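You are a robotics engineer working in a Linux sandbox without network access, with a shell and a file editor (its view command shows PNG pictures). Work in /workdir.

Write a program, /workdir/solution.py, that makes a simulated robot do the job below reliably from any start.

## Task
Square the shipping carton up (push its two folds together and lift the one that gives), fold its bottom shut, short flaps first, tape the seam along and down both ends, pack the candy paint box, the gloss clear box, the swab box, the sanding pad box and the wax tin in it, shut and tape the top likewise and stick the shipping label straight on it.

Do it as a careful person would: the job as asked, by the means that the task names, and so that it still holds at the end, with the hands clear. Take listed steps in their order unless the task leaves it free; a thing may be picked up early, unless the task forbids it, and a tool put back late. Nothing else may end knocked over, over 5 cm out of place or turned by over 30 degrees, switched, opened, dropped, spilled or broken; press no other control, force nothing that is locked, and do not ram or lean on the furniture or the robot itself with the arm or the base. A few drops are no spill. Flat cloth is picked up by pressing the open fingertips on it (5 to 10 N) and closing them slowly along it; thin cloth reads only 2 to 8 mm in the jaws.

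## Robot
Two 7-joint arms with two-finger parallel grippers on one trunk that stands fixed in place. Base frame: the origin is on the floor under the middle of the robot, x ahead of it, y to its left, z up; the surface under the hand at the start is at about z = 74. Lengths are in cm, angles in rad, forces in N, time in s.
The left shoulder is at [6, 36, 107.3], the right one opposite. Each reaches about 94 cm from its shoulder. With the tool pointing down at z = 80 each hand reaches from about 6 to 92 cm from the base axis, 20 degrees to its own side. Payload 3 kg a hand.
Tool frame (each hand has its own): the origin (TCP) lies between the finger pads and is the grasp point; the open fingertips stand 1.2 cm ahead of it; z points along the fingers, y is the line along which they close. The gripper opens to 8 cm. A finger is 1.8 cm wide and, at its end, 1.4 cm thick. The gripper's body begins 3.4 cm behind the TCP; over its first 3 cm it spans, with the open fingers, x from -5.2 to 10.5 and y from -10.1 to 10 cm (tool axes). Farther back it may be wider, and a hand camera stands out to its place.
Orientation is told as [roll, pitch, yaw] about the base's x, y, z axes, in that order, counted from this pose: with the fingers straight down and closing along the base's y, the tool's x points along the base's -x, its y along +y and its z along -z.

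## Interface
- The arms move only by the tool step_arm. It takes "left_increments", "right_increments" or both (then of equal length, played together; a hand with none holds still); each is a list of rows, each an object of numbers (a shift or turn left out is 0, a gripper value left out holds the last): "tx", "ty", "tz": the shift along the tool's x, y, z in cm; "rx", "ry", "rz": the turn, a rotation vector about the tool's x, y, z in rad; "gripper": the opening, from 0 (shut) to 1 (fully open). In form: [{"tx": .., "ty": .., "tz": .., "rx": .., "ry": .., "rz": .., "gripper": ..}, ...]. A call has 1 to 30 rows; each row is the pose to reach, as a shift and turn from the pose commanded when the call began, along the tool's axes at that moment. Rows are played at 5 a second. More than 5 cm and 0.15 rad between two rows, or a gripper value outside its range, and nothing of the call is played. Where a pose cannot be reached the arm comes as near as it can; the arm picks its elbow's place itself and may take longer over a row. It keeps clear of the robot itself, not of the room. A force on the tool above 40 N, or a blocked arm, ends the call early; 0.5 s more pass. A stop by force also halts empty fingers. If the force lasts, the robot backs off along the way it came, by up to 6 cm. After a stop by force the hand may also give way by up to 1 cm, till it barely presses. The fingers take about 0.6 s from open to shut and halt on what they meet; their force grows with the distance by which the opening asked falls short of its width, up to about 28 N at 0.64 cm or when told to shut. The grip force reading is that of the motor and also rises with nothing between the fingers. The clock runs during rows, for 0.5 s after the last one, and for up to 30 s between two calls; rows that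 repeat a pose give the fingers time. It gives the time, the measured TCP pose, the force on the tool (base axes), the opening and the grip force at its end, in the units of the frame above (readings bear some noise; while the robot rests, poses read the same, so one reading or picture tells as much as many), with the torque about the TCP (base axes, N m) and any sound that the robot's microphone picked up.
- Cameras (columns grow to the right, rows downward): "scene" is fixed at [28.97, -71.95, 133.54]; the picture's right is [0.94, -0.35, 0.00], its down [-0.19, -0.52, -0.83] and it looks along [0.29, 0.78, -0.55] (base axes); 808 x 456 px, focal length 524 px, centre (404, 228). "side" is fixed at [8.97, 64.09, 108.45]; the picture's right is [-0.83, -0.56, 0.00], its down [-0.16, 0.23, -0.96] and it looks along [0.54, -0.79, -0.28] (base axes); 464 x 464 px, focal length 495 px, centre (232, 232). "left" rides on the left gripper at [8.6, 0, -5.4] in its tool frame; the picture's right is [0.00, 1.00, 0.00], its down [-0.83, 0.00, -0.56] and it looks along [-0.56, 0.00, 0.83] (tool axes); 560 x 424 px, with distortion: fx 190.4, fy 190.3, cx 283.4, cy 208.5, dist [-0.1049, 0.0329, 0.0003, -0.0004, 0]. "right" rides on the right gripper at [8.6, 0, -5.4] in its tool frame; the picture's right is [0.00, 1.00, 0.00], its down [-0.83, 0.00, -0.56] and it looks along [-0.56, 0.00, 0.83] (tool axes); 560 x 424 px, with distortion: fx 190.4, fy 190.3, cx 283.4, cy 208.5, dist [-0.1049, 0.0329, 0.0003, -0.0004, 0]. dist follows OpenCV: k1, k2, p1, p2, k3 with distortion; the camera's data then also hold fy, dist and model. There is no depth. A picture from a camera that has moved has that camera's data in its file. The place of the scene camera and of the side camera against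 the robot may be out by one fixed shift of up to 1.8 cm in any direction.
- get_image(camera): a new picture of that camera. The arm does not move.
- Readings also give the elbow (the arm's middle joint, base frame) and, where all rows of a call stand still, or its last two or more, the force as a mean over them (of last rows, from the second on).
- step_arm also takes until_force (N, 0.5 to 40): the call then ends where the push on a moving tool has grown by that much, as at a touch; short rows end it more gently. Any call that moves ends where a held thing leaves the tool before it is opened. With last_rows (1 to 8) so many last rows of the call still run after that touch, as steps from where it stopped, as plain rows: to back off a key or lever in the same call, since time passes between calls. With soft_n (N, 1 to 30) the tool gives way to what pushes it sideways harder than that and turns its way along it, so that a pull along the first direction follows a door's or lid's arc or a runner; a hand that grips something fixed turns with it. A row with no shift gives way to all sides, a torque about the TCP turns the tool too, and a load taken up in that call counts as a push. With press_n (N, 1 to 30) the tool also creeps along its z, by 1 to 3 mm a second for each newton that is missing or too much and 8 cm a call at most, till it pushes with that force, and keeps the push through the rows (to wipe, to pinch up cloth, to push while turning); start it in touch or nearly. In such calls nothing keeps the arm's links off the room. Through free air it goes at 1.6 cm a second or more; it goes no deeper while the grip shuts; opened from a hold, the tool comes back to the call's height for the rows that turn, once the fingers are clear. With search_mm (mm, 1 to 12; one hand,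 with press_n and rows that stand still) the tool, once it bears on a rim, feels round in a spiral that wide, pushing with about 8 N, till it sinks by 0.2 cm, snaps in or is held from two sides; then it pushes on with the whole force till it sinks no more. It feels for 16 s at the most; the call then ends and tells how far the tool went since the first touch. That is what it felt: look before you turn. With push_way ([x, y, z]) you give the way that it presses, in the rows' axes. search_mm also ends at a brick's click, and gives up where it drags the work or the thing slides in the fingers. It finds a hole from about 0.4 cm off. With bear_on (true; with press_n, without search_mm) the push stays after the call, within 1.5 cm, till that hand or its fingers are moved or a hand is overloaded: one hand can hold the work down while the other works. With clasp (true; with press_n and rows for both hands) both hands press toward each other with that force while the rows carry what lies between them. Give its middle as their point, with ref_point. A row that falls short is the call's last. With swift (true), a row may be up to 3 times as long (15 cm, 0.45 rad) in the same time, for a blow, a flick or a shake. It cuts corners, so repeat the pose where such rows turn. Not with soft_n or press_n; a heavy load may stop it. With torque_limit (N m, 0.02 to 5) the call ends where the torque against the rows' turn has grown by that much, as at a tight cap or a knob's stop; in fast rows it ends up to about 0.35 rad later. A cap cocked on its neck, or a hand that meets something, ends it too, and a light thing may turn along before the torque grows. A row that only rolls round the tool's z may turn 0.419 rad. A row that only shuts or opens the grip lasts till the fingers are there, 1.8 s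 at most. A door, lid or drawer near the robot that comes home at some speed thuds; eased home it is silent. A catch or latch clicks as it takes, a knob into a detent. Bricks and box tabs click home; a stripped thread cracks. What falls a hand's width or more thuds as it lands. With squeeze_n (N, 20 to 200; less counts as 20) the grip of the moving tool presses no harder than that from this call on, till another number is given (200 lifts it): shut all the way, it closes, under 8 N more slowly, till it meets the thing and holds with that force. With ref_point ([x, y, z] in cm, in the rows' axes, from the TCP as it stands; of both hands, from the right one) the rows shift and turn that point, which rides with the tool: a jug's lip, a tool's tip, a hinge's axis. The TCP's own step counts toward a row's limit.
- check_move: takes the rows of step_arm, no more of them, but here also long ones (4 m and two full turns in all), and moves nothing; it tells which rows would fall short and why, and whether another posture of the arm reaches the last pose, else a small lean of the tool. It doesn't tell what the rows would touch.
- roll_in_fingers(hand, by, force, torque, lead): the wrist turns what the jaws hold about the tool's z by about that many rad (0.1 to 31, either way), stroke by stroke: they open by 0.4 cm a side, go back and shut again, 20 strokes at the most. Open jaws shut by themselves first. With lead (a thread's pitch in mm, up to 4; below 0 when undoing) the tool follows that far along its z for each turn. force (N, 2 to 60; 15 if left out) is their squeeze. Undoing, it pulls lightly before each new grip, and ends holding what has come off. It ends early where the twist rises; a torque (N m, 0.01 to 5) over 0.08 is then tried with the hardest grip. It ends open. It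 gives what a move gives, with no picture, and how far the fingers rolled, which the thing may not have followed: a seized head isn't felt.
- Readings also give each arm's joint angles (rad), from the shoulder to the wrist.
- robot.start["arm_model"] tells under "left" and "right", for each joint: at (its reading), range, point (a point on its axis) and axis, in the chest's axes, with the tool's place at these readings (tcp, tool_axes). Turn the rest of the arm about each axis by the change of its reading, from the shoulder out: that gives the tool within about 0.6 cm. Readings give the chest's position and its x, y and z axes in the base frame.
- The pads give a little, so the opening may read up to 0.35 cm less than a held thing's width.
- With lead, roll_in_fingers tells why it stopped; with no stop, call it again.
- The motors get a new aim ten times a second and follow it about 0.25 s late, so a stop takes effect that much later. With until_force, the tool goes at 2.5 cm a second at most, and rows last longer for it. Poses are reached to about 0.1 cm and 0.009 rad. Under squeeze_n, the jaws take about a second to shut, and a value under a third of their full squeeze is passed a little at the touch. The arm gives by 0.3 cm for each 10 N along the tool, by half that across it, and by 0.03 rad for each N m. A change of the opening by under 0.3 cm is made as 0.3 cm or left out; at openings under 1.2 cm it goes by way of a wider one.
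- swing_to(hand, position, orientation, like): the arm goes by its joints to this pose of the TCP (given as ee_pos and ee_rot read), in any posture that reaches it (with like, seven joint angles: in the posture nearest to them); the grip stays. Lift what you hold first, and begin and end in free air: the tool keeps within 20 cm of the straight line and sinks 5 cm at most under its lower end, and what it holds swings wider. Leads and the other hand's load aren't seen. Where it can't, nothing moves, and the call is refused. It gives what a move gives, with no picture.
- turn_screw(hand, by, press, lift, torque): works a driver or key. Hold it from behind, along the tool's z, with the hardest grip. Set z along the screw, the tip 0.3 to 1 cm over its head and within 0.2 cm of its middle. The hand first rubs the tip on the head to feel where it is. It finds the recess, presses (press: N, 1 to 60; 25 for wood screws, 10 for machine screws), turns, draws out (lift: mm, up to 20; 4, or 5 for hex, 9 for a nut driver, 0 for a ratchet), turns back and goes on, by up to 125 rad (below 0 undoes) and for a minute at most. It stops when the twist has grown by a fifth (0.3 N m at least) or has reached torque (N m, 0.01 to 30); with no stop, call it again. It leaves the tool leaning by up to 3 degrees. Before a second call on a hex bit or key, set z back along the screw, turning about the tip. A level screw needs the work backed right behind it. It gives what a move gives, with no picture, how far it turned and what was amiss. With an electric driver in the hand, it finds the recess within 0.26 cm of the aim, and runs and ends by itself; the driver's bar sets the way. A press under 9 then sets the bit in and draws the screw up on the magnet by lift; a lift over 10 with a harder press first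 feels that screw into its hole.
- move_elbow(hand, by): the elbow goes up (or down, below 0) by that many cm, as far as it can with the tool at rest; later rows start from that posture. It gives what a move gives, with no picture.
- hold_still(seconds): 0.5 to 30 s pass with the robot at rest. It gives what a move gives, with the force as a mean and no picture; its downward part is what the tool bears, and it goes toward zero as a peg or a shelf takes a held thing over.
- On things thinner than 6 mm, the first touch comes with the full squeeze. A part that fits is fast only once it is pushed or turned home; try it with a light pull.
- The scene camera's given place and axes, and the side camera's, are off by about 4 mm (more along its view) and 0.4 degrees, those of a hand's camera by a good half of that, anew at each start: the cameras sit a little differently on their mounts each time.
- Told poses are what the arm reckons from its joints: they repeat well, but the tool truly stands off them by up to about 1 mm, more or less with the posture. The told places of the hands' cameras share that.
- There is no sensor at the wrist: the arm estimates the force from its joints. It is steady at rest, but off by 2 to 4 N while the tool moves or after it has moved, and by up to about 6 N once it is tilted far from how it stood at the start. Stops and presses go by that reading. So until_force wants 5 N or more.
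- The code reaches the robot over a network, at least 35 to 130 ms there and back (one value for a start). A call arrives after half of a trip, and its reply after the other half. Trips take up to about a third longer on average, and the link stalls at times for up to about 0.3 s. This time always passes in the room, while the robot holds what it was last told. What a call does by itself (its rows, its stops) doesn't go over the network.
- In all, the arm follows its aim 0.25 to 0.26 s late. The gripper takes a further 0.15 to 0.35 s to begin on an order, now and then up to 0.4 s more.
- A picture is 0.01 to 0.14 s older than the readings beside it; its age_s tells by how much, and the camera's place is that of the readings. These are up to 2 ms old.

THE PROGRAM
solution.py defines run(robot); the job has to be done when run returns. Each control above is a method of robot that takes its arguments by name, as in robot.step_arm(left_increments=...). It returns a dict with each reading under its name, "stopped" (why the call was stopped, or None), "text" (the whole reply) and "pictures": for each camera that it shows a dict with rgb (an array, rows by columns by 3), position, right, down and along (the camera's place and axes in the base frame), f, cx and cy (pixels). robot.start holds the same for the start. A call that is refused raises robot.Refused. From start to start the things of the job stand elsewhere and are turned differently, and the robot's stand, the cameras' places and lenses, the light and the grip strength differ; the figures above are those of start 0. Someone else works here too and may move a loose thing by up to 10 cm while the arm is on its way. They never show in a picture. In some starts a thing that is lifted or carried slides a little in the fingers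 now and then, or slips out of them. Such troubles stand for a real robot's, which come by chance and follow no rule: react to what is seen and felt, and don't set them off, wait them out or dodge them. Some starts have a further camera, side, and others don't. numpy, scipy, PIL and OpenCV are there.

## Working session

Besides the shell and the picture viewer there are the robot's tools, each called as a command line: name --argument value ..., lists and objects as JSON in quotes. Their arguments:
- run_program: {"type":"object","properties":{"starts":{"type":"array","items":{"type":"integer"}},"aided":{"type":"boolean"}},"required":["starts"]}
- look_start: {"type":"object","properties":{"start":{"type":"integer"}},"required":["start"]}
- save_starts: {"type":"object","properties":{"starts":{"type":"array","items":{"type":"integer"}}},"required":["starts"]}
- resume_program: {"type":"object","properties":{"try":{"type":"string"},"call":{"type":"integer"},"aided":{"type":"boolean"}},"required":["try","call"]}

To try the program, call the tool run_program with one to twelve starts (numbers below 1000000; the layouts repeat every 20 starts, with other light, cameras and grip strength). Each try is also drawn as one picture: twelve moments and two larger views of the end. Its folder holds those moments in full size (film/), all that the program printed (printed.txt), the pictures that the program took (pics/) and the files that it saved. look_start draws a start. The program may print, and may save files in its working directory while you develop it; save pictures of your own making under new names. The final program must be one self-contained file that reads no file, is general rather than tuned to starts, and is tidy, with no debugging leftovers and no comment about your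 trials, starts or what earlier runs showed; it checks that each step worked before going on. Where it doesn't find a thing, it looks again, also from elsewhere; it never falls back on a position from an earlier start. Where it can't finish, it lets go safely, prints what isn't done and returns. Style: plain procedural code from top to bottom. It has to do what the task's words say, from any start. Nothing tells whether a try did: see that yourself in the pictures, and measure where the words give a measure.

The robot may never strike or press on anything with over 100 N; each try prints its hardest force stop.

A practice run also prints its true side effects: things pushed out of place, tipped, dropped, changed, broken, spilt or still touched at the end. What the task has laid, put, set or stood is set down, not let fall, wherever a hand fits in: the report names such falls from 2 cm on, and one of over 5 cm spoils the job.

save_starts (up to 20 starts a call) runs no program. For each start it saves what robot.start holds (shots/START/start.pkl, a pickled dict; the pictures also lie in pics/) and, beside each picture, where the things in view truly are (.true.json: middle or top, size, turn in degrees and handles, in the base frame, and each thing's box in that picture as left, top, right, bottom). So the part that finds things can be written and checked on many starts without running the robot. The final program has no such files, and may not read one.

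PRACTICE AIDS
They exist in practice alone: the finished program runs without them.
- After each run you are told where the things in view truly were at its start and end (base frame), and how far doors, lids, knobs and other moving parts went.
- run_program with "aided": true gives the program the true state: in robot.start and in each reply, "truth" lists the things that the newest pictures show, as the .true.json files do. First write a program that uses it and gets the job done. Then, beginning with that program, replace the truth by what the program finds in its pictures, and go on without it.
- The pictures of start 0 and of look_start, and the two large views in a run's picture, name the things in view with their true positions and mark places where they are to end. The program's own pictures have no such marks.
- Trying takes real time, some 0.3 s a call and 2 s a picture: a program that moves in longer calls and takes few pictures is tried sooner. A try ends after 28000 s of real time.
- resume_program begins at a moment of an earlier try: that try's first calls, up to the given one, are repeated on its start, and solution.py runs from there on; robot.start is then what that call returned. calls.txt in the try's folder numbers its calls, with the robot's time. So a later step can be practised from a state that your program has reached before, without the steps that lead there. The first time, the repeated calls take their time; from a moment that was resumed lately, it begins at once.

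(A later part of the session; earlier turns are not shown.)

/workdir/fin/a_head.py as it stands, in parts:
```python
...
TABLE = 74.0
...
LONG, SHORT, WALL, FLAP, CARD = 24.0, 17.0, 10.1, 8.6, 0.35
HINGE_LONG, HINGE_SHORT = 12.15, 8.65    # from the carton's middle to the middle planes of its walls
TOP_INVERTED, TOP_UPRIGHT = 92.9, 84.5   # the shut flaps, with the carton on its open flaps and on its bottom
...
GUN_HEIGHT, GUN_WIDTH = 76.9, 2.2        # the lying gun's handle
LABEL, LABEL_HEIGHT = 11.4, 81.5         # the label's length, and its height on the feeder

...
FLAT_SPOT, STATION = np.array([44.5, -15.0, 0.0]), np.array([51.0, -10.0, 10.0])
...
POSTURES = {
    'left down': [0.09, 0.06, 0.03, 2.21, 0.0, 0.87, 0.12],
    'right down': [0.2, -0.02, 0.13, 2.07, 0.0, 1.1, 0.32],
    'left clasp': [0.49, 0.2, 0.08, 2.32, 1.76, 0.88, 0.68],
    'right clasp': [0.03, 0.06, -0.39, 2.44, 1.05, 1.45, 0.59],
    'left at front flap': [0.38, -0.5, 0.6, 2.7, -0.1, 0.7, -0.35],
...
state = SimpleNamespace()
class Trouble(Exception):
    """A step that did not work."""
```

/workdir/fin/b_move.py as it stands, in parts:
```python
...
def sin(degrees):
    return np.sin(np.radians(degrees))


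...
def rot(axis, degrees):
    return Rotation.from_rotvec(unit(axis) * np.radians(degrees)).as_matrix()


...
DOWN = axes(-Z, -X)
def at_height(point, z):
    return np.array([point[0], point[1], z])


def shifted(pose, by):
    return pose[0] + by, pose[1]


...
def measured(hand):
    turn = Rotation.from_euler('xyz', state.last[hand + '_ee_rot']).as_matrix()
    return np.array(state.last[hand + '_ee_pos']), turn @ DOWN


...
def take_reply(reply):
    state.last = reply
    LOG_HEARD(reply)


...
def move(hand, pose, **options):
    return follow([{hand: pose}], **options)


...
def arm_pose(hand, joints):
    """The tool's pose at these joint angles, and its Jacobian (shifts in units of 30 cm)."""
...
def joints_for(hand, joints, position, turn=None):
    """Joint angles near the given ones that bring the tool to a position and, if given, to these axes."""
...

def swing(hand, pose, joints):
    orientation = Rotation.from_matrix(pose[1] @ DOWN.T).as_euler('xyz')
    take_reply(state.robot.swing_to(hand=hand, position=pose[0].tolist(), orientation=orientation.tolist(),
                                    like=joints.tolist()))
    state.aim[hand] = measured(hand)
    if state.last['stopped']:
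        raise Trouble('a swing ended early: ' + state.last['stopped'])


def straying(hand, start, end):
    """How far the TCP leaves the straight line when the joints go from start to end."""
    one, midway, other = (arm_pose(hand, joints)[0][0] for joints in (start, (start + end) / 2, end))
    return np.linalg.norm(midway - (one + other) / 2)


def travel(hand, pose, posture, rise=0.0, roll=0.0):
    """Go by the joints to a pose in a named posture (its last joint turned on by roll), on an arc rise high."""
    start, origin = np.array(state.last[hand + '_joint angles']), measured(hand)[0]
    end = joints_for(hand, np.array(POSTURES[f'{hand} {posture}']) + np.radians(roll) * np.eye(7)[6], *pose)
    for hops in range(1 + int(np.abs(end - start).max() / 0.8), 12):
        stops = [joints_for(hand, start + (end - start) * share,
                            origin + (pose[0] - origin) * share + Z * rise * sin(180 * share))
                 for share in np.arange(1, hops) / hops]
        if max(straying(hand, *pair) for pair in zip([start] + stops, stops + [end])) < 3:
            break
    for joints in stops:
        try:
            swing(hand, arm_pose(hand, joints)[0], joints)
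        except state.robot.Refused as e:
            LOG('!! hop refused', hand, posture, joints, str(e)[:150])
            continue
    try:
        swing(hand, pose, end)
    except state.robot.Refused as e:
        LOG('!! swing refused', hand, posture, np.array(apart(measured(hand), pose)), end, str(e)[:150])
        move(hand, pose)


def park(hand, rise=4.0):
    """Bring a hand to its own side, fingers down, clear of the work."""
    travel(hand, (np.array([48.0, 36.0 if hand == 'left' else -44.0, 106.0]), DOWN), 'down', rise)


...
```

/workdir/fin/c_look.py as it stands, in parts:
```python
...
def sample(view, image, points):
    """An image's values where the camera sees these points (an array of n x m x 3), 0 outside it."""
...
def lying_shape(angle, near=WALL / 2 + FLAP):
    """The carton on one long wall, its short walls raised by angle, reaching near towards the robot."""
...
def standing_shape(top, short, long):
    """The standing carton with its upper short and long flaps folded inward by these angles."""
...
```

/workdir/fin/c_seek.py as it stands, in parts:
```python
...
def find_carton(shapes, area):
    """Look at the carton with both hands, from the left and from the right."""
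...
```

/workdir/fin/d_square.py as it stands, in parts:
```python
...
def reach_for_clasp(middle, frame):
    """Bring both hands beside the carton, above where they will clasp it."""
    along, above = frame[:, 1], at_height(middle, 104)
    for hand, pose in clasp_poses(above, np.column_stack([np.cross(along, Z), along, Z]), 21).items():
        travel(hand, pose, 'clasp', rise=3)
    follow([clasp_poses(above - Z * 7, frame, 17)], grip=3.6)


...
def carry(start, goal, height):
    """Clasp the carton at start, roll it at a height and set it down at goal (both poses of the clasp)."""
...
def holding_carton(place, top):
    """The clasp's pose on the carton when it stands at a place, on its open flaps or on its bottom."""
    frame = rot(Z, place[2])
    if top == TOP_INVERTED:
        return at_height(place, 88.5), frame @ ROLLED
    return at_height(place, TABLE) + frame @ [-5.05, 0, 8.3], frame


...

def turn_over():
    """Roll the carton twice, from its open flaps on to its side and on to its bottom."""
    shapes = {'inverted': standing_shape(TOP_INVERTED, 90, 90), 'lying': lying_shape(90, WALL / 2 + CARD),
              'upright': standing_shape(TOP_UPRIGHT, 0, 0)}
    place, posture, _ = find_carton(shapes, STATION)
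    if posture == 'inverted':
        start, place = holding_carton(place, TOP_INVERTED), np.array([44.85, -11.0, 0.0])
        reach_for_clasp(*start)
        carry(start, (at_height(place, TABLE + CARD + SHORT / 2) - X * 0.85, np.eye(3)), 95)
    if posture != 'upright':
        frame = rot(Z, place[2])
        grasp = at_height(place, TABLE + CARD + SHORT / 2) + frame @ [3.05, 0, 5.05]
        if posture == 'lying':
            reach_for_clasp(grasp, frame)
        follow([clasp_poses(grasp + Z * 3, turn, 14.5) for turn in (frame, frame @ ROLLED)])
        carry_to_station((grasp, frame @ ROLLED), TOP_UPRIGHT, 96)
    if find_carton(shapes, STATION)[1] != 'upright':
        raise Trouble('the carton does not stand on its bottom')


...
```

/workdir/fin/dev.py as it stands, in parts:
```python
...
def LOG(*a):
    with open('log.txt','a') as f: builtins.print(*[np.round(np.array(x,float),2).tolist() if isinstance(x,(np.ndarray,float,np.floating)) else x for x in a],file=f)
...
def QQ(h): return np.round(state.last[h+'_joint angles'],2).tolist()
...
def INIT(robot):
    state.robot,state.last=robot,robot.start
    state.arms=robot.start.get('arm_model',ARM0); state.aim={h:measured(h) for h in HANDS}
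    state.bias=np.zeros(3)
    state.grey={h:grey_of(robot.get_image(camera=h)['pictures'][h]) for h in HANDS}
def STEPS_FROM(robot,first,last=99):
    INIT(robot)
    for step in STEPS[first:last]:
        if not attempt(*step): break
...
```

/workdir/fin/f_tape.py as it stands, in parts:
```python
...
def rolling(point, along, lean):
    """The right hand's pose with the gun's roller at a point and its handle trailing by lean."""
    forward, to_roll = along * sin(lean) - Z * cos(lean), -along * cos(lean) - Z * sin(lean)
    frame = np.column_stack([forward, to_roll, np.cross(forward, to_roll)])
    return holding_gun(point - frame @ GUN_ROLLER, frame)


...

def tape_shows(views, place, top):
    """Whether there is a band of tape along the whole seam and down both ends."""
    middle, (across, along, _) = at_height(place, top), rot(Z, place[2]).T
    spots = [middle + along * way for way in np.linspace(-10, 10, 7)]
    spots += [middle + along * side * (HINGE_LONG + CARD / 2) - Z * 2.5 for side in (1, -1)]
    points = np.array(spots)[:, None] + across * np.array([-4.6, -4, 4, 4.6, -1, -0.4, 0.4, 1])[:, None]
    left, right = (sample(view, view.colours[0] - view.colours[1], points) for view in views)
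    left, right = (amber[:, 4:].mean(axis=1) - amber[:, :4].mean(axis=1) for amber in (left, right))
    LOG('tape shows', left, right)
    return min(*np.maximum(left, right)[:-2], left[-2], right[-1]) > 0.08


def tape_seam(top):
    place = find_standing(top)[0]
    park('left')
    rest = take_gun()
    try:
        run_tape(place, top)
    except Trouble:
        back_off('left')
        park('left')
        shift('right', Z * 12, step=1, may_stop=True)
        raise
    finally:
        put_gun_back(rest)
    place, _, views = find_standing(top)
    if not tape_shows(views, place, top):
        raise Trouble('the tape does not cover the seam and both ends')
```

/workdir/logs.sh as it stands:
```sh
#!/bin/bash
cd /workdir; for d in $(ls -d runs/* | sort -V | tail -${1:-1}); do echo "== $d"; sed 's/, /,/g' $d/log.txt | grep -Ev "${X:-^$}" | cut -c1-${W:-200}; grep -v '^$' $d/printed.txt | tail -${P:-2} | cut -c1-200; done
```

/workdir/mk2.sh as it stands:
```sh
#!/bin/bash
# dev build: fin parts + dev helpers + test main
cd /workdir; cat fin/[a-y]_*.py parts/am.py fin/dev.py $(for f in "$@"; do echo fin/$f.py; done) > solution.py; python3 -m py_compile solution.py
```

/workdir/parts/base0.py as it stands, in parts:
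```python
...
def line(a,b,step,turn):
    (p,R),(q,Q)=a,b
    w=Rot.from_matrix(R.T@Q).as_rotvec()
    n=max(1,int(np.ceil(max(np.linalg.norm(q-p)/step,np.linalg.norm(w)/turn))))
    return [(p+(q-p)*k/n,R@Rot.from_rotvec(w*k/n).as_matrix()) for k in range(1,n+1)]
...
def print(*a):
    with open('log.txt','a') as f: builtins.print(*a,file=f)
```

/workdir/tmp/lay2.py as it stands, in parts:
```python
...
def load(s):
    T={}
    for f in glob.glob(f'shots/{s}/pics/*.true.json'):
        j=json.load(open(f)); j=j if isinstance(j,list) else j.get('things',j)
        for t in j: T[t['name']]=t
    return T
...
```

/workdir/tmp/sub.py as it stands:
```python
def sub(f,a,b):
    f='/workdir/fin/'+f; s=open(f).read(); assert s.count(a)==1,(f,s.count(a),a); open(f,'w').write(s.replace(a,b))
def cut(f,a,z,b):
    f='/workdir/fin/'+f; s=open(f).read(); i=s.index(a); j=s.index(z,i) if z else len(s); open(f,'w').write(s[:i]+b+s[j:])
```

```bash
cd /workdir; cat > fin/t2.py <<'E'
def main(robot):
    INIT(robot)
    def T(tag,pose,like):
        try:
            swing('right',pose,np.array(like)); LOG(tag,'ok',QQ('right')); return True
        except robot.Refused as e: LOG(tag,'refused',str(e)[:100]); return False
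    LOG(QQ('right'),state.last['right_elbow'],QQ('left'))
    q=np.array(state.last['right_joint angles'])
    p0=measured('right')
    T('up1',shifted(p0,Z),q)
    T('up3',shifted(p0,Z*3),q)
    h=np.array([-2.09,0.54,1.36,2.61,-1.86,-0.21,-1.49])
    for s in (.25,.5,.75,1):
        j=q+(h-q)*s; T(s,arm_pose('right',j)[0],j)
    LOG(state.last['text'][:600])
E
./mk2.sh t2
```

```text
(no output)
```

resume_program --try "059_start3" --call 142

```text
start 3: the program ran to its end; ended at 311 s after 8 calls; force stops 0; side effects: pk gun is still touched; picture: runs/060_start3/film.png
truly, at the start (base frame, cm): shipping carton middle [46.2, -11.1, 74.2], turned -90.0 degrees; candy paint box middle [38.7, 23.3, 76.7], turned 7.0 degrees; shipping carton inside top [41.8, -11.1, 82.8], turned -90.0 degrees; gloss clear box middle [54.6, 25.3, 76.7], turned 7.0 degrees; swab box middle [38.5, 13.2, 75.9], turned 7.0 degrees; sanding pad box middle [49.7, 14.6, 76.3], turned 7.0 degrees; wax tin middle [60.0, 15.9, 76.1], turned -83.0 degrees; shipping label middle [67.9, -29.1, 81.5], turned -97.0 degrees; shipping carton back wall middle [46.4, -28.1, 75.2], turned to 178.0 degrees (shut 90.0, open 0.0); goods board middle [48.3, 19.0, 74.4], turned -83.0 degrees; shipping carton back top flap middle [55.7, -28.0, 75.2], turned to 0.0 degrees (shut 90.0, open 0.0); shipping carton left wall middle [46.2, -7.6, 74.9], turned to 2.0 degrees (shut 90.0, open 0.0); shipping carton front top flap middle [55.6, -11.0, 74.2], turned to 0.0 degrees (shut 90.0, open 0.0); shipping carton left top flap middle [55.2, -7.5, 74.9], turned to 0.0 degrees (shut 90.0, open 0.0); shipping carton right wall middle [46.4, -31.6, 74.5], turned to 2.0 degrees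 (shut 90.0, open 0.0); shipping carton back bottom flap middle [37.0, -28.1, 75.2], turned to 0.0 degrees (shut 90.0, open 0.0)
truly, at the end (base frame, cm): shipping carton middle [42.9, -11.3, 87.6], turned -80.0 degrees; candy paint box middle [38.7, 23.3, 76.7], turned 7.0 degrees; shipping carton inside top [51.4, -9.8, 92.1], turned -80.0 degrees; gloss clear box middle [54.6, 25.3, 76.7], turned 7.0 degrees; swab box middle [38.5, 13.2, 75.9], turned 7.0 degrees; sanding pad box middle [49.7, 14.6, 76.3], turned 7.0 degrees; wax tin middle [60.0, 15.9, 76.1], turned -83.0 degrees; shipping label middle [67.9, -29.1, 81.5], turned -97.0 degrees; red tape gun middle [53.1, -47.9, 96.4], turned -23.0 degrees; shipping carton right wall middle [53.5, -21.9, 87.6], turned to 89.3 degrees (shut 90.0, open 0.0); shipping carton right bottom flap middle [52.8, -17.6, 92.5], turned to 87.8 degrees (shut 90.0, open 0.0); shipping carton right top flap middle [53.5, -21.9, 78.7], turned to -0.0 degrees (shut 90.0, open 0.0); label feeder middle [70.5, -29.4, 77.7], turned -97.0 degrees; polishing cloth middle [68.8, -67.4, 75.7], its own corners [[69.6, -68.3, 74.1], [74.1, -58.9, 74.1], [71.4, -60.2, 77.4], [61.4, -80.6, 74.1]], 26% lying open; goods board middle [48.3, 19.0, 74.4], turned -83.0 degrees; shipping carton front bottom flap middle [46.0, -10.7, 95.6], turned to 48.4 degrees (shut 90.0, open 0.0)
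truly, parts that move: shipping carton back wall turns from 90 (shut) to 0 (open) degrees: 178 at the start, 45 to 178 on the way, 90.7 at the end; shipping carton back top flap turns from 90 (shut) to 0 (open) degrees: 0 at the start, 0 to 2.1 on the way, 1.6 at the end; shipping carton left wall turns from 90 (shut) to 0 (open) degrees: 2 at the start, 2 to 135 on the way, 89.3 at the end; shipping carton front top flap turns from 90 (shut) to 0 (open) degrees: 0 at the start, 0 to 0.5 on the way, 0.3 at the end; shipping carton left top flap turns from 90 (shut) to 0 (open) degrees: 0 at the start, 0 to 0 on the way, 0 at the end; shipping carton right wall turns from 90 (shut) to 0 (open) degrees: 2 at the start, 2 to 135 on the way, 89.3 at the end; shipping carton back bottom flap turns from 90 (shut) to 0 (open) degrees: 0 at the start, 0 to 82.2 on the way, 47.7 at the end; shipping carton front bottom flap turns from 90 (shut) to 0 (open) degrees: 0 at the start, 0 to 83.5 on the way, 48.4 at the end
```

```bash
cd /workdir; W=300 ./logs.sh 1
```

```text
== runs/060_start3
[-1.94,0.39,1.24,2.64,-1.83,-0.03,-2.17] [8.1,-52.41,135.5] [0.03,-0.37,-0.02,2.49,-0.01,1.02,0.0]
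up1 ok [-1.93,0.29,1.23,2.65,-1.74,-0.12,-2.2]
up3 ok [-2.26,0.75,1.56,2.74,-1.57,0.33,-2.55]
0.25 ok [-1.95,0.41,1.25,2.61,-1.9,-0.1,-1.92]
0.5 ok [-1.97,0.43,1.28,2.58,-1.97,-0.15,-1.68]
0.75 ok [-2.05,0.5,1.33,2.6,-1.91,-0.17,-1.6]
1 ok [-2.08,0.52,1.34,2.61,-1.83,-0.24,-1.52]
time_s: 311.4
left_ee_pos: [48.08,35.87,106.04]
left_ee_rot: [-0.002,0.002,-0.004]
left_wrist_force: [1.1,1.5,-2.0]
left_ft_torque: [-0.31,0.01,0.11]
left_gripper_width: 8.0
left_gripper_force: 0.1
left_joint angles: [0.028,-0.37,-0.023,2.491,-0.009,1.025,0.007]
left_elbow: [2.2,36.31,139.7]
right_ee_pos: [48.36,-47.97,96.21]
right_ee_rot: [-0.693,0.44,2.376]
right_wrist_force: [-0.9,0.8,-3.6]
right_ft_torque: [-0.28,0.17,-0.26]
right_gripper_width: 2.2
right_gripper_force: 24.0
right_joint angles: [-2.08,0.515,1.344,2.611,-1.833,-0.237,-1.515]
right_elbow: [4.59,
## end 311.4
```

```bash
cd /workdir; cat > fin/t2.py <<'E'
def main(robot):
    INIT(robot)
    def T(tag,pose,like):
        try:
            swing('right',pose,np.array(like)); LOG(tag,'ok',np.round(like,2),QQ('right'),state.last['time_s']); return True
        except robot.Refused as e: LOG(tag,'refused',np.round(like,2),str(e)[:100]); return False
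    place=np.array([51.3,-9.8,9.2]); middle, (across, along, _) = at_height(place, 92.9), rot(Z, place[2]).T
    gun=lambda way,height,lean: rolling(middle + along * way + Z * height, along, lean)
    pose=gun(-18,-3,42); hand='right'; rise=7
    start, origin = np.array(state.last[hand + '_joint angles']), measured(hand)[0]
    end = joints_for(hand, np.array(POSTURES['right taping high']), *pose)
    stops = [joints_for(hand, start + (end - start) * share, origin + (pose[0] - origin) * share + Z * rise * sin(180 * share)) for share in np.arange(1, 5) / 5]
    for k,j in enumerate(stops+[end]):
        q=np.array(state.last[hand + '_joint angles'])
        for s in (1,1,.9,.75,.5,.25):
            jj=q+(j-q)*s
            if T((k,s),arm_pose(hand,jj)[0],jj): break
        if s!=1: T((k,'rest'),arm_pose(hand,j)[0],j)
E
./mk2.sh t2
```

```text
(no output)
```

resume_program --try "059_start3" --call 142

```text
start 3: the program ran to its end; ended at 314 s after 10 calls; force stops 0; side effects: pk gun is still touched; picture: runs/061_start3/film.png
truly, at the start (base frame, cm): shipping carton middle [46.2, -11.1, 74.2], turned -90.0 degrees; candy paint box middle [38.7, 23.3, 76.7], turned 7.0 degrees; shipping carton inside top [41.8, -11.1, 82.8], turned -90.0 degrees; gloss clear box middle [54.6, 25.3, 76.7], turned 7.0 degrees; swab box middle [38.5, 13.2, 75.9], turned 7.0 degrees; sanding pad box middle [49.7, 14.6, 76.3], turned 7.0 degrees; wax tin middle [60.0, 15.9, 76.1], turned -83.0 degrees; shipping label middle [67.9, -29.1, 81.5], turned -97.0 degrees; shipping carton back wall middle [46.4, -28.1, 75.2], turned to 178.0 degrees (shut 90.0, open 0.0); goods board middle [48.3, 19.0, 74.4], turned -83.0 degrees; shipping carton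 back top flap middle [55.7, -28.0, 75.2], turned to 0.0 degrees (shut 90.0, open 0.0); shipping carton left wall middle [46.2, -7.6, 74.9], turned to 2.0 degrees (shut 90.0, open 0.0); shipping carton front top flap middle [55.6, -11.0, 74.2], turned to 0.0 degrees (shut 90.0, open 0.0); shipping carton left top flap middle [55.2, -7.5, 74.9], turned to 0.0 degrees (shut 90.0, open 0.0); shipping carton right wall middle [46.4, -31.6, 74.5], turned to 2.0 degrees (shut 90.0, open 0.0); shipping carton back bottom flap middle [37.0, -28.1, 75.2], turned to 0.0 degrees (shut 90.0, open 0.0)
truly, at the end (base frame, cm): shipping carton middle [42.9, -11.3, 87.6], turned -80.0 degrees; candy paint box middle [38.7, 23.3, 76.7], turned 7.0 degrees; shipping carton inside top [51.4, -9.8, 92.1], turned -80.0 degrees; gloss clear box middle [54.6, 25.3, 76.7], turned 7.0 degrees; swab box middle [38.5, 13.2, 75.9], turned 7.0 degrees; sanding pad box middle [49.7, 14.6, 76.3], turned 7.0 degrees; wax tin middle [60.0, 15.9, 76.1], turned -83.0 degrees; shipping label middle [67.9, -29.1, 81.5], turned -97.0 degrees; red tape gun middle [56.4, -40.7, 96.8], turned 98.0 degrees; shipping carton right wall middle [53.5, -21.9, 87.6], turned to 89.3 degrees (shut 90.0, open 0.0); shipping carton right bottom flap middle [52.8, -17.6, 92.5], turned to 87.8 degrees (shut 90.0, open 0.0); shipping carton right top flap middle [53.5, -21.9, 78.7], turned to -0.0 degrees (shut 90.0, open 0.0); label feeder middle [70.5, -29.4, 77.7], turned -97.0 degrees; shipping carton front bottom flap middle [46.0, -10.7, 95.6], turned to 48.4 degrees (shut 90.0, open 0.0); shipping carton back bottom flap middle [56.9, -9.1, 95.6], turned to 47.7 degrees (shut 90.0, open 0.0); goods board middle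 [48.3, 19.0, 74.4], turned -83.0 degrees
truly, parts that move: shipping carton back wall turns from 90 (shut) to 0 (open) degrees: 178 at the start, 178 to 178 on the way, 178 at the end; shipping carton back top flap turns from 90 (shut) to 0 (open) degrees: 0 at the start, 0 to 0 on the way, 0 at the end; shipping carton left wall turns from 90 (shut) to 0 (open) degrees: 2 at the start, 2 to 89.3 on the way, 89.3 at the end; shipping carton front top flap turns from 90 (shut) to 0 (open) degrees: 0 at the start, 0 to 0 on the way, 0 at the end; shipping carton left top flap turns from 90 (shut) to 0 (open) degrees: 0 at the start, 0 to 0 on the way, 0 at the end; shipping carton right wall turns from 90 (shut) to 0 (open) degrees: 2 at the start, 2 to 89.3 on the way, 89.3 at the end; shipping carton back bottom flap turns from 90 (shut) to 0 (open) degrees: 0 at the start, 0 to 47.7 on the way, 47.7 at the end; shipping carton right top flap turns from 90 (shut) to 0 (open) degrees: -0 at the start, -0 to -0 on the way, -0 at the end
```

```bash
cd /workdir; W=300 ./logs.sh 1
```

```text
== runs/061_start3
(0,1) refused [-2.09,0.53,1.36,2.61,-1.86,-0.21,-1.49] it found no way there; nothing moved
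(0,1) refused [-2.09,0.53,1.36,2.61,-1.86,-0.21,-1.49] it found no way there; nothing moved
(0,0.9) ok [-2.08,0.52,1.35,2.61,-1.86,-0.19,-1.56] [-2.06,0.5,1.34,2.6,-1.87,-0.21,-1.52] 305.0
(0,'rest') ok [-2.09,0.53,1.36,2.61,-1.86,-0.21,-1.49] [-2.09,0.54,1.36,2.62,-1.85,-0.2,-1.5] 305.9
(1,1) ok [-2.12,0.7,1.43,2.58,-1.87,-0.24,-0.81] [-2.12,0.68,1.42,2.61,-1.75,-0.26,-0.93] 307.9
(2,1) ok [-2.07,0.87,1.43,2.55,-1.88,-0.2,-0.13] [-2.07,0.87,1.43,2.56,-1.86,-0.2,-0.17] 309.7
(3,1) ok [-1.98,1.03,1.4,2.52,-1.9,-0.13,0.54] [-1.99,1.04,1.4,2.52,-1.91,-0.12,0.55] 311.6
(4,1) ok [-1.89,1.17,1.34,2.47,-1.91,-0.06,1.22] [-1.9,1.2,1.35,2.48,-1.89,-0.03,1.18] 313.5
## end 313.5
```

```bash
cd /workdir; cat > tmp/e.py <<'E'
exec(open('/workdir/tmp/sub.py').read())
cut('b_move.py','def swing(hand, pose, joints):','def straying(','''def swing(hand, pose, joints):
    """Go by the joints to a pose. Where the arm finds no way, go a part of the way so and the rest in a line."""
    now = np.array(state.last[hand + '_joint angles'])
    for share in 1, 0.9, 0.8, 0.65, 0.5, 0.3:
        like = now + (joints - now) * share
        position, turn = pose if share == 1 else arm_pose(hand, like)[0]
        orientation = Rotation.from_matrix(turn @ DOWN.T).as_euler('xyz')
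        try:
            take_reply(state.robot.swing_to(hand=hand, position=position.tolist(), orientation=orientation.tolist(),
                                            like=like.tolist()))
        except state.robot.Refused:
            LOG('!! refused', hand, share, like)
            continue
        state.aim[hand] = measured(hand)
        if state.last['stopped']:
            raise Trouble('a swing ended early: ' + state.last['stopped'])
        if share == 1:
            return
        break
    move(hand, pose)


''')
cut('b_move.py','''    for joints in stops:
        try:''','def park(','''    for joints in stops:
        swing(hand, arm_pose(hand, joints)[0], joints)
    swing(hand, pose, end)


''')
cut('d_square.py','def turn_over():','    if posture != \'upright\':','''def carton_posture():
    """Where the taped carton is, and whether it is inverted, lying or upright."""
    shapes = {'standing': standing_shape(TOP_UPRIGHT, 0, 0), 'lying': lying_shape(90, WALL / 2 + CARD)}
    place, posture, views = find_carton(shapes, STATION)
    if posture == 'standing':
        posture = 'inverted' if np.median(tape_along(views, place, TOP_INVERTED)) > TAPE_SHOWS else 'upright'
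    return place, posture


def turn_over():
    """Roll the carton twice, from its open flaps on to its side and on to its bottom."""
    place, posture = carton_posture()
    if posture == 'inverted':
        start, place = holding_carton(place, TOP_INVERTED), np.array([44.85, -11.0, 0.0])
        reach_for_clasp(*start)
        carry(start, (at_height(place, TABLE + CARD + SHORT / 2) - X * 0.85, np.eye(3)), 95)
''')
sub('d_square.py',"    if find_carton(shapes, STATION)[1] != 'upright':","    if carton_posture()[1] != 'upright':")
cut('f_tape.py','def tape_shows(','def tape_seam(','')
sub('f_tape.py',"    if not tape_shows(views, place, top):","    if min(tape_along(views, place, top)) < TAPE_SHOWS:")
open('/workdir/fin/c_seek.py','a').write('''def tape_along(views, place, top):
    """How much more amber than the card beside it the carton is along its seam and on both end walls."""
    middle, (across, along, _) = at_height(place, top), rot(Z, place[2]).T
    spots = [middle + along * way for way in np.linspace(-10, 10, 7)]
    spots += [middle + along * side * (HINGE_LONG + CARD / 2) - Z * 2.5 for side in (1, -1)]
    points = np.array(spots)[:, None] + across * np.array([-4.6, -4, 4, 4.6, -1, -0.4, 0.4, 1])[:, None]
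    left, right = (sample(view, view.colours[0] - view.colours[1], points) for view in views)
    left, right = (amber[:, 4:].mean(axis=1) - amber[:, :4].mean(axis=1) for amber in (left, right))
    LOG('tape shows', left, right)
    return [*np.maximum(left, right)[:-2], left[-2], right[-1]]


''')
sub('a_head.py',"LABEL, LABEL_HEIGHT =","TAPE_SHOWS = 0.08                        # the least contrast of tape on card\nLABEL, LABEL_HEIGHT =")
E
python3 tmp/e.py; tail -22 fin/c_seek.py | head -12; cat > fin/t2.py <<'E'
def main(robot): STEPS_FROM(robot,4)
E
./mk2.sh t2
```

```text
def find_carton(shapes, area):
    """Look at the carton with both hands, from the left and from the right."""
    def views_of(target, higher):
        return [look_from(hand, view_pose(target, rot(Z, area[2]) @ unit([-0.6, side, 0]), 22, 113 + higher), roll=-50)
                for hand, side in zip(HANDS, (1, -1))]

    place, shape, views = find('the carton', views_of, 'card', shapes, area, 14, 35, 0.28)
    return place + state.bias, shape, views


def tape_along(views, place, top):
    """How much more amber than the card beside it the carton is along its seam and on both end walls."""
```

resume_program --try "059_start3" --call 343 --aided true

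```text
start 3: the program ran to its end; ended at 1253 s after 358 calls; force stops 0; side effects: none; picture: runs/062_start3/film.png
truly, at the start (base frame, cm): shipping carton middle [46.2, -11.1, 74.2], turned -90.0 degrees; candy paint box middle [38.7, 23.3, 76.7], turned 7.0 degrees; shipping carton inside top [41.8, -11.1, 82.8], turned -90.0 degrees; gloss clear box middle [54.6, 25.3, 76.7], turned 7.0 degrees; swab box middle [38.5, 13.2, 75.9], turned 7.0 degrees; sanding pad box middle [49.7, 14.6, 76.3], turned 7.0 degrees; wax tin middle [60.0, 15.9, 76.1], turned -83.0 degrees; shipping label middle [67.9, -29.1, 81.5], turned -97.0 degrees; shipping carton back wall middle [46.4, -28.1, 75.2], turned to 178.0 degrees (shut 90.0, open 0.0); goods board middle [48.3, 19.0, 74.4], turned -83.0 degrees; shipping carton back top flap middle [55.7, -28.0, 75.2], turned to 0.0 degrees (shut 90.0, open 0.0); shipping carton left wall middle [46.2, -7.6, 74.9], turned to 2.0 degrees (shut 90.0, open 0.0); shipping carton front top flap middle [55.6, -11.0, 74.2], turned to 0.0 degrees (shut 90.0, open 0.0); shipping carton left top flap middle [55.2, -7.5, 74.9], turned to 0.0 degrees (shut 90.0, open 0.0); shipping carton right wall middle [46.4, -31.6, 74.5], turned to 2.0 degrees (shut 90.0, open 0.0); shipping carton back bottom flap middle [37.0, -28.1, 75.2], turned to 0.0 degrees (shut 90.0, open 0.0)
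truly, at the end (base frame, cm): shipping carton middle [59.5, -8.6, 79.2], turned -80.0 degrees; candy paint box middle [53.6, -7.5, 76.5], turned 11.0 degrees; gloss clear box middle [49.6, -12.7, 76.5], turned 11.0 degrees; swab box middle [54.8, -9.2, 79.5], turned 11.0 degrees; sanding pad box middle [46.5, -11.3, 79.9], turned 9.0 degrees; wax tin middle [54.1, -9.3, 81.9], turned 8.0 degrees; shipping label middle [47.4, -13.7, 84.5], turned 11.0 degrees; shipping carton right top flap middle [52.3, -17.9, 83.9], turned to 89.9 degrees (shut 90.0, open 0.0); shipping carton left top flap middle [49.6, -2.4, 83.9], turned to 89.9 degrees (shut 90.0, open 0.0); shipping carton back top flap middle [46.7, -11.0, 84.3], turned to 90.1 degrees (shut 90.0, open 0.0); shipping carton front top flap middle [55.2, -9.3, 84.3], turned to 90.2 degrees (shut 90.0, open 0.0); shipping carton left wall middle [48.8, 1.8, 79.2], turned to 89.4 degrees (shut 90.0, open 0.0); shipping carton right wall middle [53.1, -22.2, 79.2], turned to 89.4 degrees (shut 90.0, open 0.0); shipping carton back wall middle [42.4, -11.8, 79.2], turned to 90.6 degrees (shut 90.0, open 0.0); shipping carton left bottom flap middle [49.6, -2.4, 74.5], turned to 89.7 degrees (shut 90.0, open 0.0); shipping carton right bottom flap middle [52.3, -17.9, 74.5], turned to 89.7 degrees (shut 90.0, open 0.0)
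truly, parts that move: shipping carton back wall turns from 90 (shut) to 0 (open) degrees: 178 at the start, 90.6 to 178 on the way, 90.6 at the end; shipping carton back top flap turns from 90 (shut) to 0 (open) degrees: 0 at the start, -0.3 to 90.3 on the way, 90.1 at the end; shipping carton left wall turns from 90 (shut) to 0 (open) degrees: 2 at the start, 2 to 89.4 on the way, 89.4 at the end; shipping carton front top flap turns from 90 (shut) to 0 (open) degrees: 0 at the start, 0 to 90.3 on the way, 90.2 at the end; shipping carton left top flap turns from 90 (shut) to 0 (open) degrees: 0 at the start, 0 to 145.7 on the way, 89.9 at the end; shipping carton right wall turns from 90 (shut) to 0 (open) degrees: 2 at the start, 2 to 89.4 on the way, 89.4 at the end; shipping carton back bottom flap turns from 90 (shut) to 0 (open) degrees: 0 at the start, 0 to 90.2 on the way, 90 at the end; shipping carton right top flap turns from 90 (shut) to 0 (open) degrees: -0 at the start, -0 to 147.3 on the way, 89.9 at the end
```

```bash
cd /workdir; W=200 ./logs.sh 1 | head -130
```

```text
== runs/062_start3
## turn the carton over 626.2 call  
 v2 the carton standing [51.3,-9.8,9.5] q .39 .36 err [-0.1,0.1,-0.1] [89.4] bB=90 fB=90 lB=90 rB=90 rT=-0
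tape shows [0.12,0.14,0.17,0.2,0.23,0.23,0.22,0.44,0.13] [0.24,0.26,0.32,0.42,0.51,0.59,0.65,0.56,0.57]
clasp 11.95 9.46
down L[1.0,6.0,1.5] R[-1.6,-8.1,0.7]
clasp 11.85 10.25
down L[0.1,7.6,4.0] R[-1.1,-9.4,0.0]
 v4 the carton 0 [50.9,-9.8,9.6] q .44 .30 .27 err [-0.1,0.1,-0.0] [89.4] bT=1 fT=1 lB=90 lT=0 rT=-0
bias [0.08,-0.2,0.28]
 v6 the carton standing [50.9,-9.8,9.8] q .43 .33 err [-0.1,0.1,0.1] [89.4] bT=1 fT=1 lB=90 lT=0 rT=-0
tape shows [0.0,0.09,0.05,0.03,0.03,0.08,0.13,0.0,0.0] [0.06,0.1,0.13,0.26,0.02,0.04,0.01,0.02,0.0]
## pack the candy paint box 688.5 call  
 v8 the carton none [50.9,-9.8,9.8] q .44 .39 .30 err [-0.1,0.1,0.1] [89.4] bT=1 fT=1 lB=90 lT=0 rT=-0
 v9 dy paint box good [38.6,23.2,7.4] q .79 err [-0.1,-0.1,0.4]
 v10 dy paint box near [38.6,23.3,7.4] q .93 err [-0.1,-0.0,0.4]
 v11 at [-0.1,0.0,-0.3] 0.52 err [-0.1,-0.0,0.4]
hold 3.94
hold 3.94
hold 3.94
set L[-1.3,-0.3,-0.5] R[-0.9,-0.3,0.5]
 v12 dy paint box packed [53.4,-7.6,10.0] q .68 err [-0.1,-0.4,0.0]
## pack the gloss clear box 733.9 call  
 v14 the carton none [50.9,-9.8,9.8] q .44 .39 .30 err [-0.1,0.1,0.1] [89.4] bT=1 fT=1 lB=90 lT=0 rT=-0
 v15 ss clear box good [54.5,25.2,7.7] q .66 err [-0.1,-0.1,0.7]
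 v16 ss clear box near [54.7,25.5,7.4] q .88 err [0.1,0.2,0.4]
 v17 at [0.0,-0.0,-0.6] 0.8 err [0.1,0.2,0.4]
hold 3.94
hold 3.94
hold 3.94
set L[-0.6,1.0,-1.3] R[-1.5,-0.6,0.9]
 v18 ss clear box packed [49.5,-12.0,9.4] q .71 err [-0.0,0.5,-0.6]
## pack the swab box 781.9 call  
 v20 the carton none [50.8,-9.8,9.5] q .41 .39 .30 err [-0.2,0.2,-0.2] [89.4] bT=-0 fT=0 lT=0 rB=90 rT=-0
 v21 the swab box good [38.4,13.0,7.0] q .63 err [-0.1,-0.2,0.0]
 v22 the swab box near [38.4,13.2,7.0] q .70 err [-0.1,-0.0,0.0]
 v23 at [0.0,0.1,0.8] 0.51 err [-0.1,-0.0,0.0]
hold 4.35
hold 4.35
hold 4.35
set L[0.2,-0.4,1.3] R[-1.9,1.4,1.0]
 v24 swab box packed [54.8,-9.2,10.2] q .57 err [0.0,-0.1,0.2]
## pack the sanding pad box 822.1 call  
 v26 the carton none [50.8,-9.8,9.6] q .41 .39 .30 err [-0.1,0.2,-0.0] [89.4] bT=-0 fT=0 lT=0 rB=90 rT=-0
 v27 ding pad box good [49.6,14.5,7.9] q .70 err [-0.1,-0.1,0.9]
 v28 ding pad box near [49.9,14.8,7.1] q .81 err [0.2,0.2,0.1]
 v29 at [0.0,-0.1,-0.8] 0.74 err [0.2,0.2,0.1]
hold 5.08
hold 5.08
hold 5.08
set L[0.0,-1.2,0.8] R[-1.8,0.3,1.1]
 v30 ding pad box packed [46.7,-10.6,8.7] q .70 err [0.2,0.4,-1.3]
## pack the wax tin 866.4 call  
 v32 the carton none [50.8,-9.8,9.5] q .40 .39 .30 err [-0.2,0.2,-0.2] [89.4] bT=-0 fT=0 lB=90 lT=0 rB=90 rT=-0
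 v33 the wax tin good [59.8,15.8,0.0] q .64 err [-0.2,-0.1,0.0]
 v34 the wax tin near [60.0,16.1,-80.2] q .92 err [0.0,0.2,0.0]
 v35 at [0.1,0.0,0.0] 0.77 err [0.0,0.2,0.0]
hold 5.08
hold 5.08
hold 5.08
set L[1.5,-0.1,-0.5] R[-2.0,0.1,0.3]
 v36 wax tin packed [53.8,-9.3,9.8] q .79 err [-0.2,-0.2,0.0]
## fold the top shut 907.2 call  
 v38 the carton none [50.8,-9.8,9.6] q .40 .39 .30 err [-0.1,0.2,-0.0] [89.4] bT=-0 fT=0 lB=90 lT=0 rB=90 rT=-0
 v40 hover short [0.0,-0.1,0.1] 0.47 [0.0,-0.1,0.1] 0.47
short L[2.0,-3.8,2.7] R[-1.9,2.6,5.3]
 v42 the carton short [50.8,-9.8,9.5] q .33 .41 .31 err [-0.2,0.1,-0.2] [89.4] bT=-0 fT=0 lB=90 lT=88 rB=90 rT=89
long L[-4.3,0.5,5.9] R[5.1,-0.8,11.1]
 v44 the carton all [50.7,-9.9,10.0] q .22 .25 .41 err [-0.1,0.2,0.1] [89.4] bT=49 fT=48 lB=90 lT=88 rB=90 rT=89
## tape the top 976.8 call  
 v46 the carton all [50.7,-9.9,10.0] q .22 .25 .40 err [-0.1,0.2,0.1] [89.4] bT=49 fT=48 lB=90 lT=88 rB=90 rT=89
 v47 the tape gun gun [42.0,-49.4,4.7] q .71 err [0.2,0.2,0.7]
 v48 the tape gun near [41.9,-49.5,4.2] q .83 err [0.1,0.1,0.2]
hub [-0.31,0.31] 0.92 2.2 [-0.1,0.1,-0.0]
hub [-0.03,0.16] 0.9 2.2 [-0.1,0.0,-0.2]
!! refused right 1 [-2.08,0.53,1.37,2.59,-1.92,-0.2,-1.41]
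 v51 hover tape [-0.1,0.0,0.0] 0.67 [-0.1,0.0,0.0] 0.67
hub [0.06,0.31] 0.93 2.2 [-0.1,0.1,-0.2]
 roll [0.0,-13.2,-0.8] 4.9 [-2.0,-4.0,-5.0]  [-0.1,0.2,-0.2] q2:0.28
 roll [0.0,-2.8,1.3] 5.2 [-3.0,-0.0,5.0]  [-0.0,0.0,-0.2] q4:0.31
 roll [-0.0,0.7,1.2] 5.2 [-2.0,-0.0,7.0]  [-0.0,0.0,-0.2] q4:0.36
 roll [-0.2,4.1,1.2] 5.2 [-3.0,0.0,2.0]  [-0.0,0.0,-0.3] q7:0.44
 roll [-0.1,7.5,1.2] 5.2 [-3.0,1.0,1.0]  [-0.0,0.0,-0.3] q7:0.53
 roll [-0.1,10.9,1.0] 5.2 [-3.0,-0.0,3.0]  [-0.0,0.0,-0.2] q7:0.69
 roll [-0.0,13.5,-4.7] 7.7 [-2.0,6.0,-2.0]  [-0.0,0.0,-0.2] q2:0.69
 roll [-0.0,13.9,-4.6] 6.2 [-2.0,5.0,-4.0] snap [-0.0,0.0,-0.2] q7:0.49
 v53 the tape gun gun [42.0,-49.2,4.5] q .72 err [0.1,0.2,0.5]
 v54 the tape gun near [42.0,-49.3,4.2] q .83 err [0.1,0.2,0.2]
 v56 the carton all [50.8,-10.0,10.0] q .22 .26 .40 err [-0.1,0.2,-0.2] [89.4] bT=90 fT=90 lB=90 lT=90 rB=90 rT=90
tape shows [0.24,0.27,0.3,0.33,0.36,0.35,0.32,0.37,0.28] [0.32,0.36,0.4,0.48,0.56,0.63,0.68,0.63,0.4]
## stick the label on 1152.4 call  
 v58 the carton all [50.8,-10.0,10.1] q .23 .27 .41 err [-0.2,0.2,-0.0] [89.4] bT=90 fT=90 lB=90 lT=90 rB=90 rT=90
 v59 the label label [68.2,-29.0,-6.5] q .77 err [0.3,0.1,0.5]
 v60 hover label [-0.4,0.2,0.0] 0.75 [-0.4,0.2,0.0] 0.75
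 v61 hover label near [-0.2,0.4,0.5] 0.74 [-0.2,0.4,0.5] 0.74
 v62 hover label held [1.7,-1.3,-0.8] 0.14 [7.1,10.8,-4.2] 0.14
 label over [-4.1,-0.3,9.3] yaw -0.4 tilt 51 z [89.6,98.1] L[-0.7,0.4,0.2] R[-1.7,0.5,0.2]
 label laid [-4.0,-2.3,1.4] yaw -0.4 tilt 6 z [84.5,87.4] L[-0.7,0.4,0.2] R[-2.7,0.5,0.7]
 label free [-4.0,-2.8,0.0] yaw 0.6 tilt 0 z [84.5,84.5] L[-2.3,2.8,2.5] R[-2.5,1.0,-0.2]
dab L[-1.9,0.3,3.2] R[-2.3,1.0,0.4]
dab L[-0.5,0.6,4.6] R[-2.7,1.2,0.2]
dab L[-0.7,1.2,4.0] R[-2.6,1.0,1.8]
dab L[-1.9,-0.5,4.5] R[-2.8,0.7,1.7]
 v64 the carton all [50.8,-10.0,10.2] q .22 .27 .41 err [-0.1,0.2,0.1] [89.4] bT=90 fT=90 lB=90 lT=90 rB=90 rT=90
label [-3.62,-3.22,90.52] 0.54
 label end [-4.1,-2.8,0.0] yaw 0.5 tilt 0 z [84.5,84.5] L[0.6,1.3,-2.0] R[-2.3,0.8,1.7]
## end 1248.2
```

View /workdir/runs/062_start3/film.png

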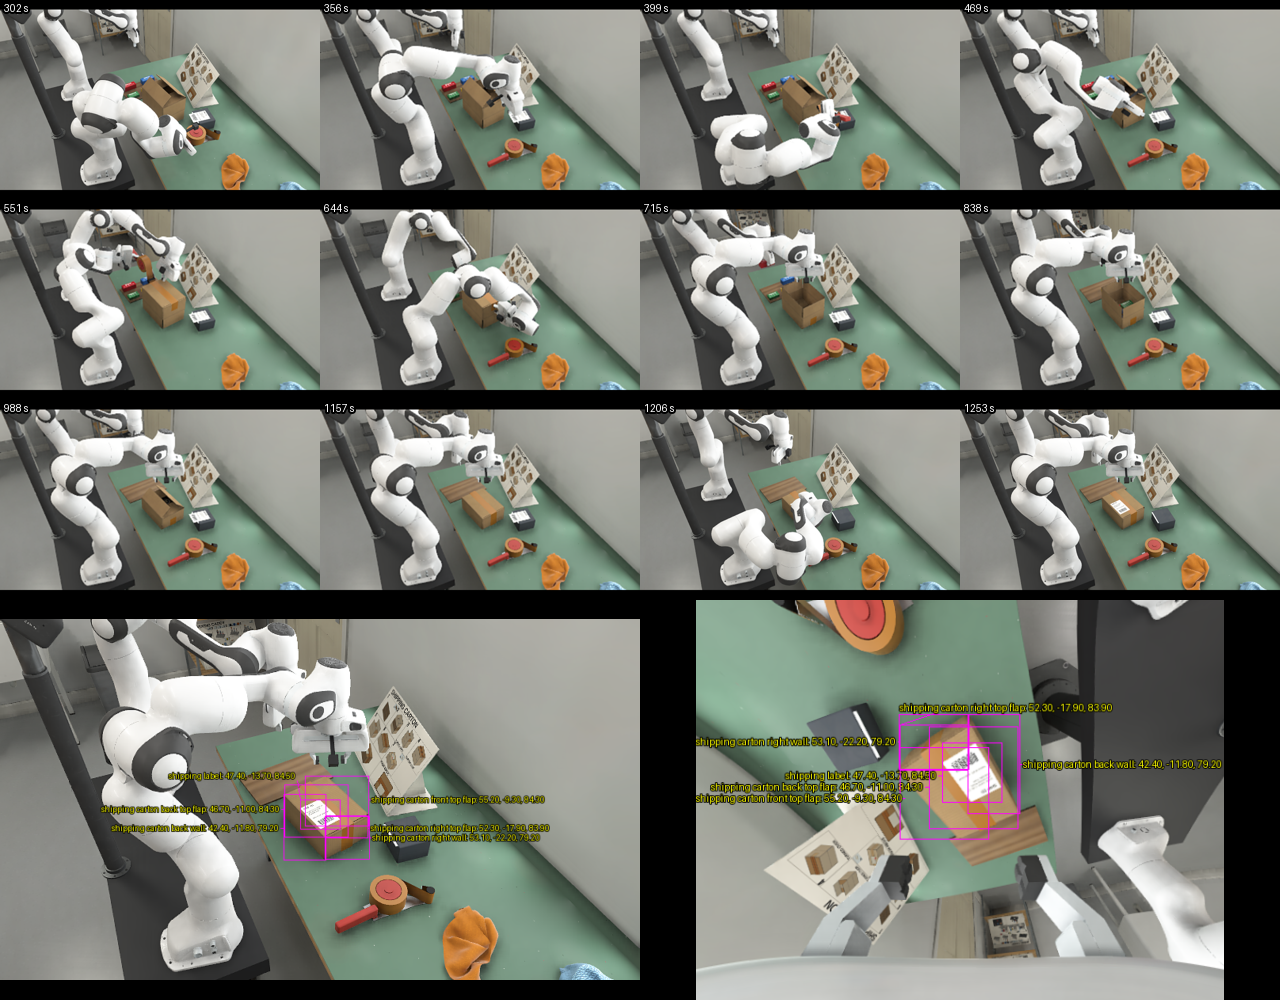

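```bash
cd /workdir; python3 - <<'E'
import pickle,glob,cv2,numpy as np
fs=sorted(glob.glob('runs/062_start3/v06[34]*.pkl'))
ims=[pickle.load(open(f,'rb'))['pic']['rgb'] for f in fs]
a=np.hstack([cv2.resize(i[:300,100:460],None,fx=1.8,fy=1.8,interpolation=cv2.INTER_CUBIC) for i in ims])
s=cv2.imread('start0/pics/000_side.png')[:,:,::-1]; sc=cv2.imread('start0/pics/000_scene.png')[:,:,::-1]
print(a.shape); cv2.imwrite('tmp/o.png',a[:,:,::-1])
E
ls runs/062_start3/film | head -20
```

```text
(540, 1296, 3)
00_302s.png
01_356s.png
02_399s.png
03_469s.png
04_551s.png
05_644s.png
06_715s.png
07_838s.png
08_988s.png
09_1157s.png
10_1206s.png
11_1253s.png
```

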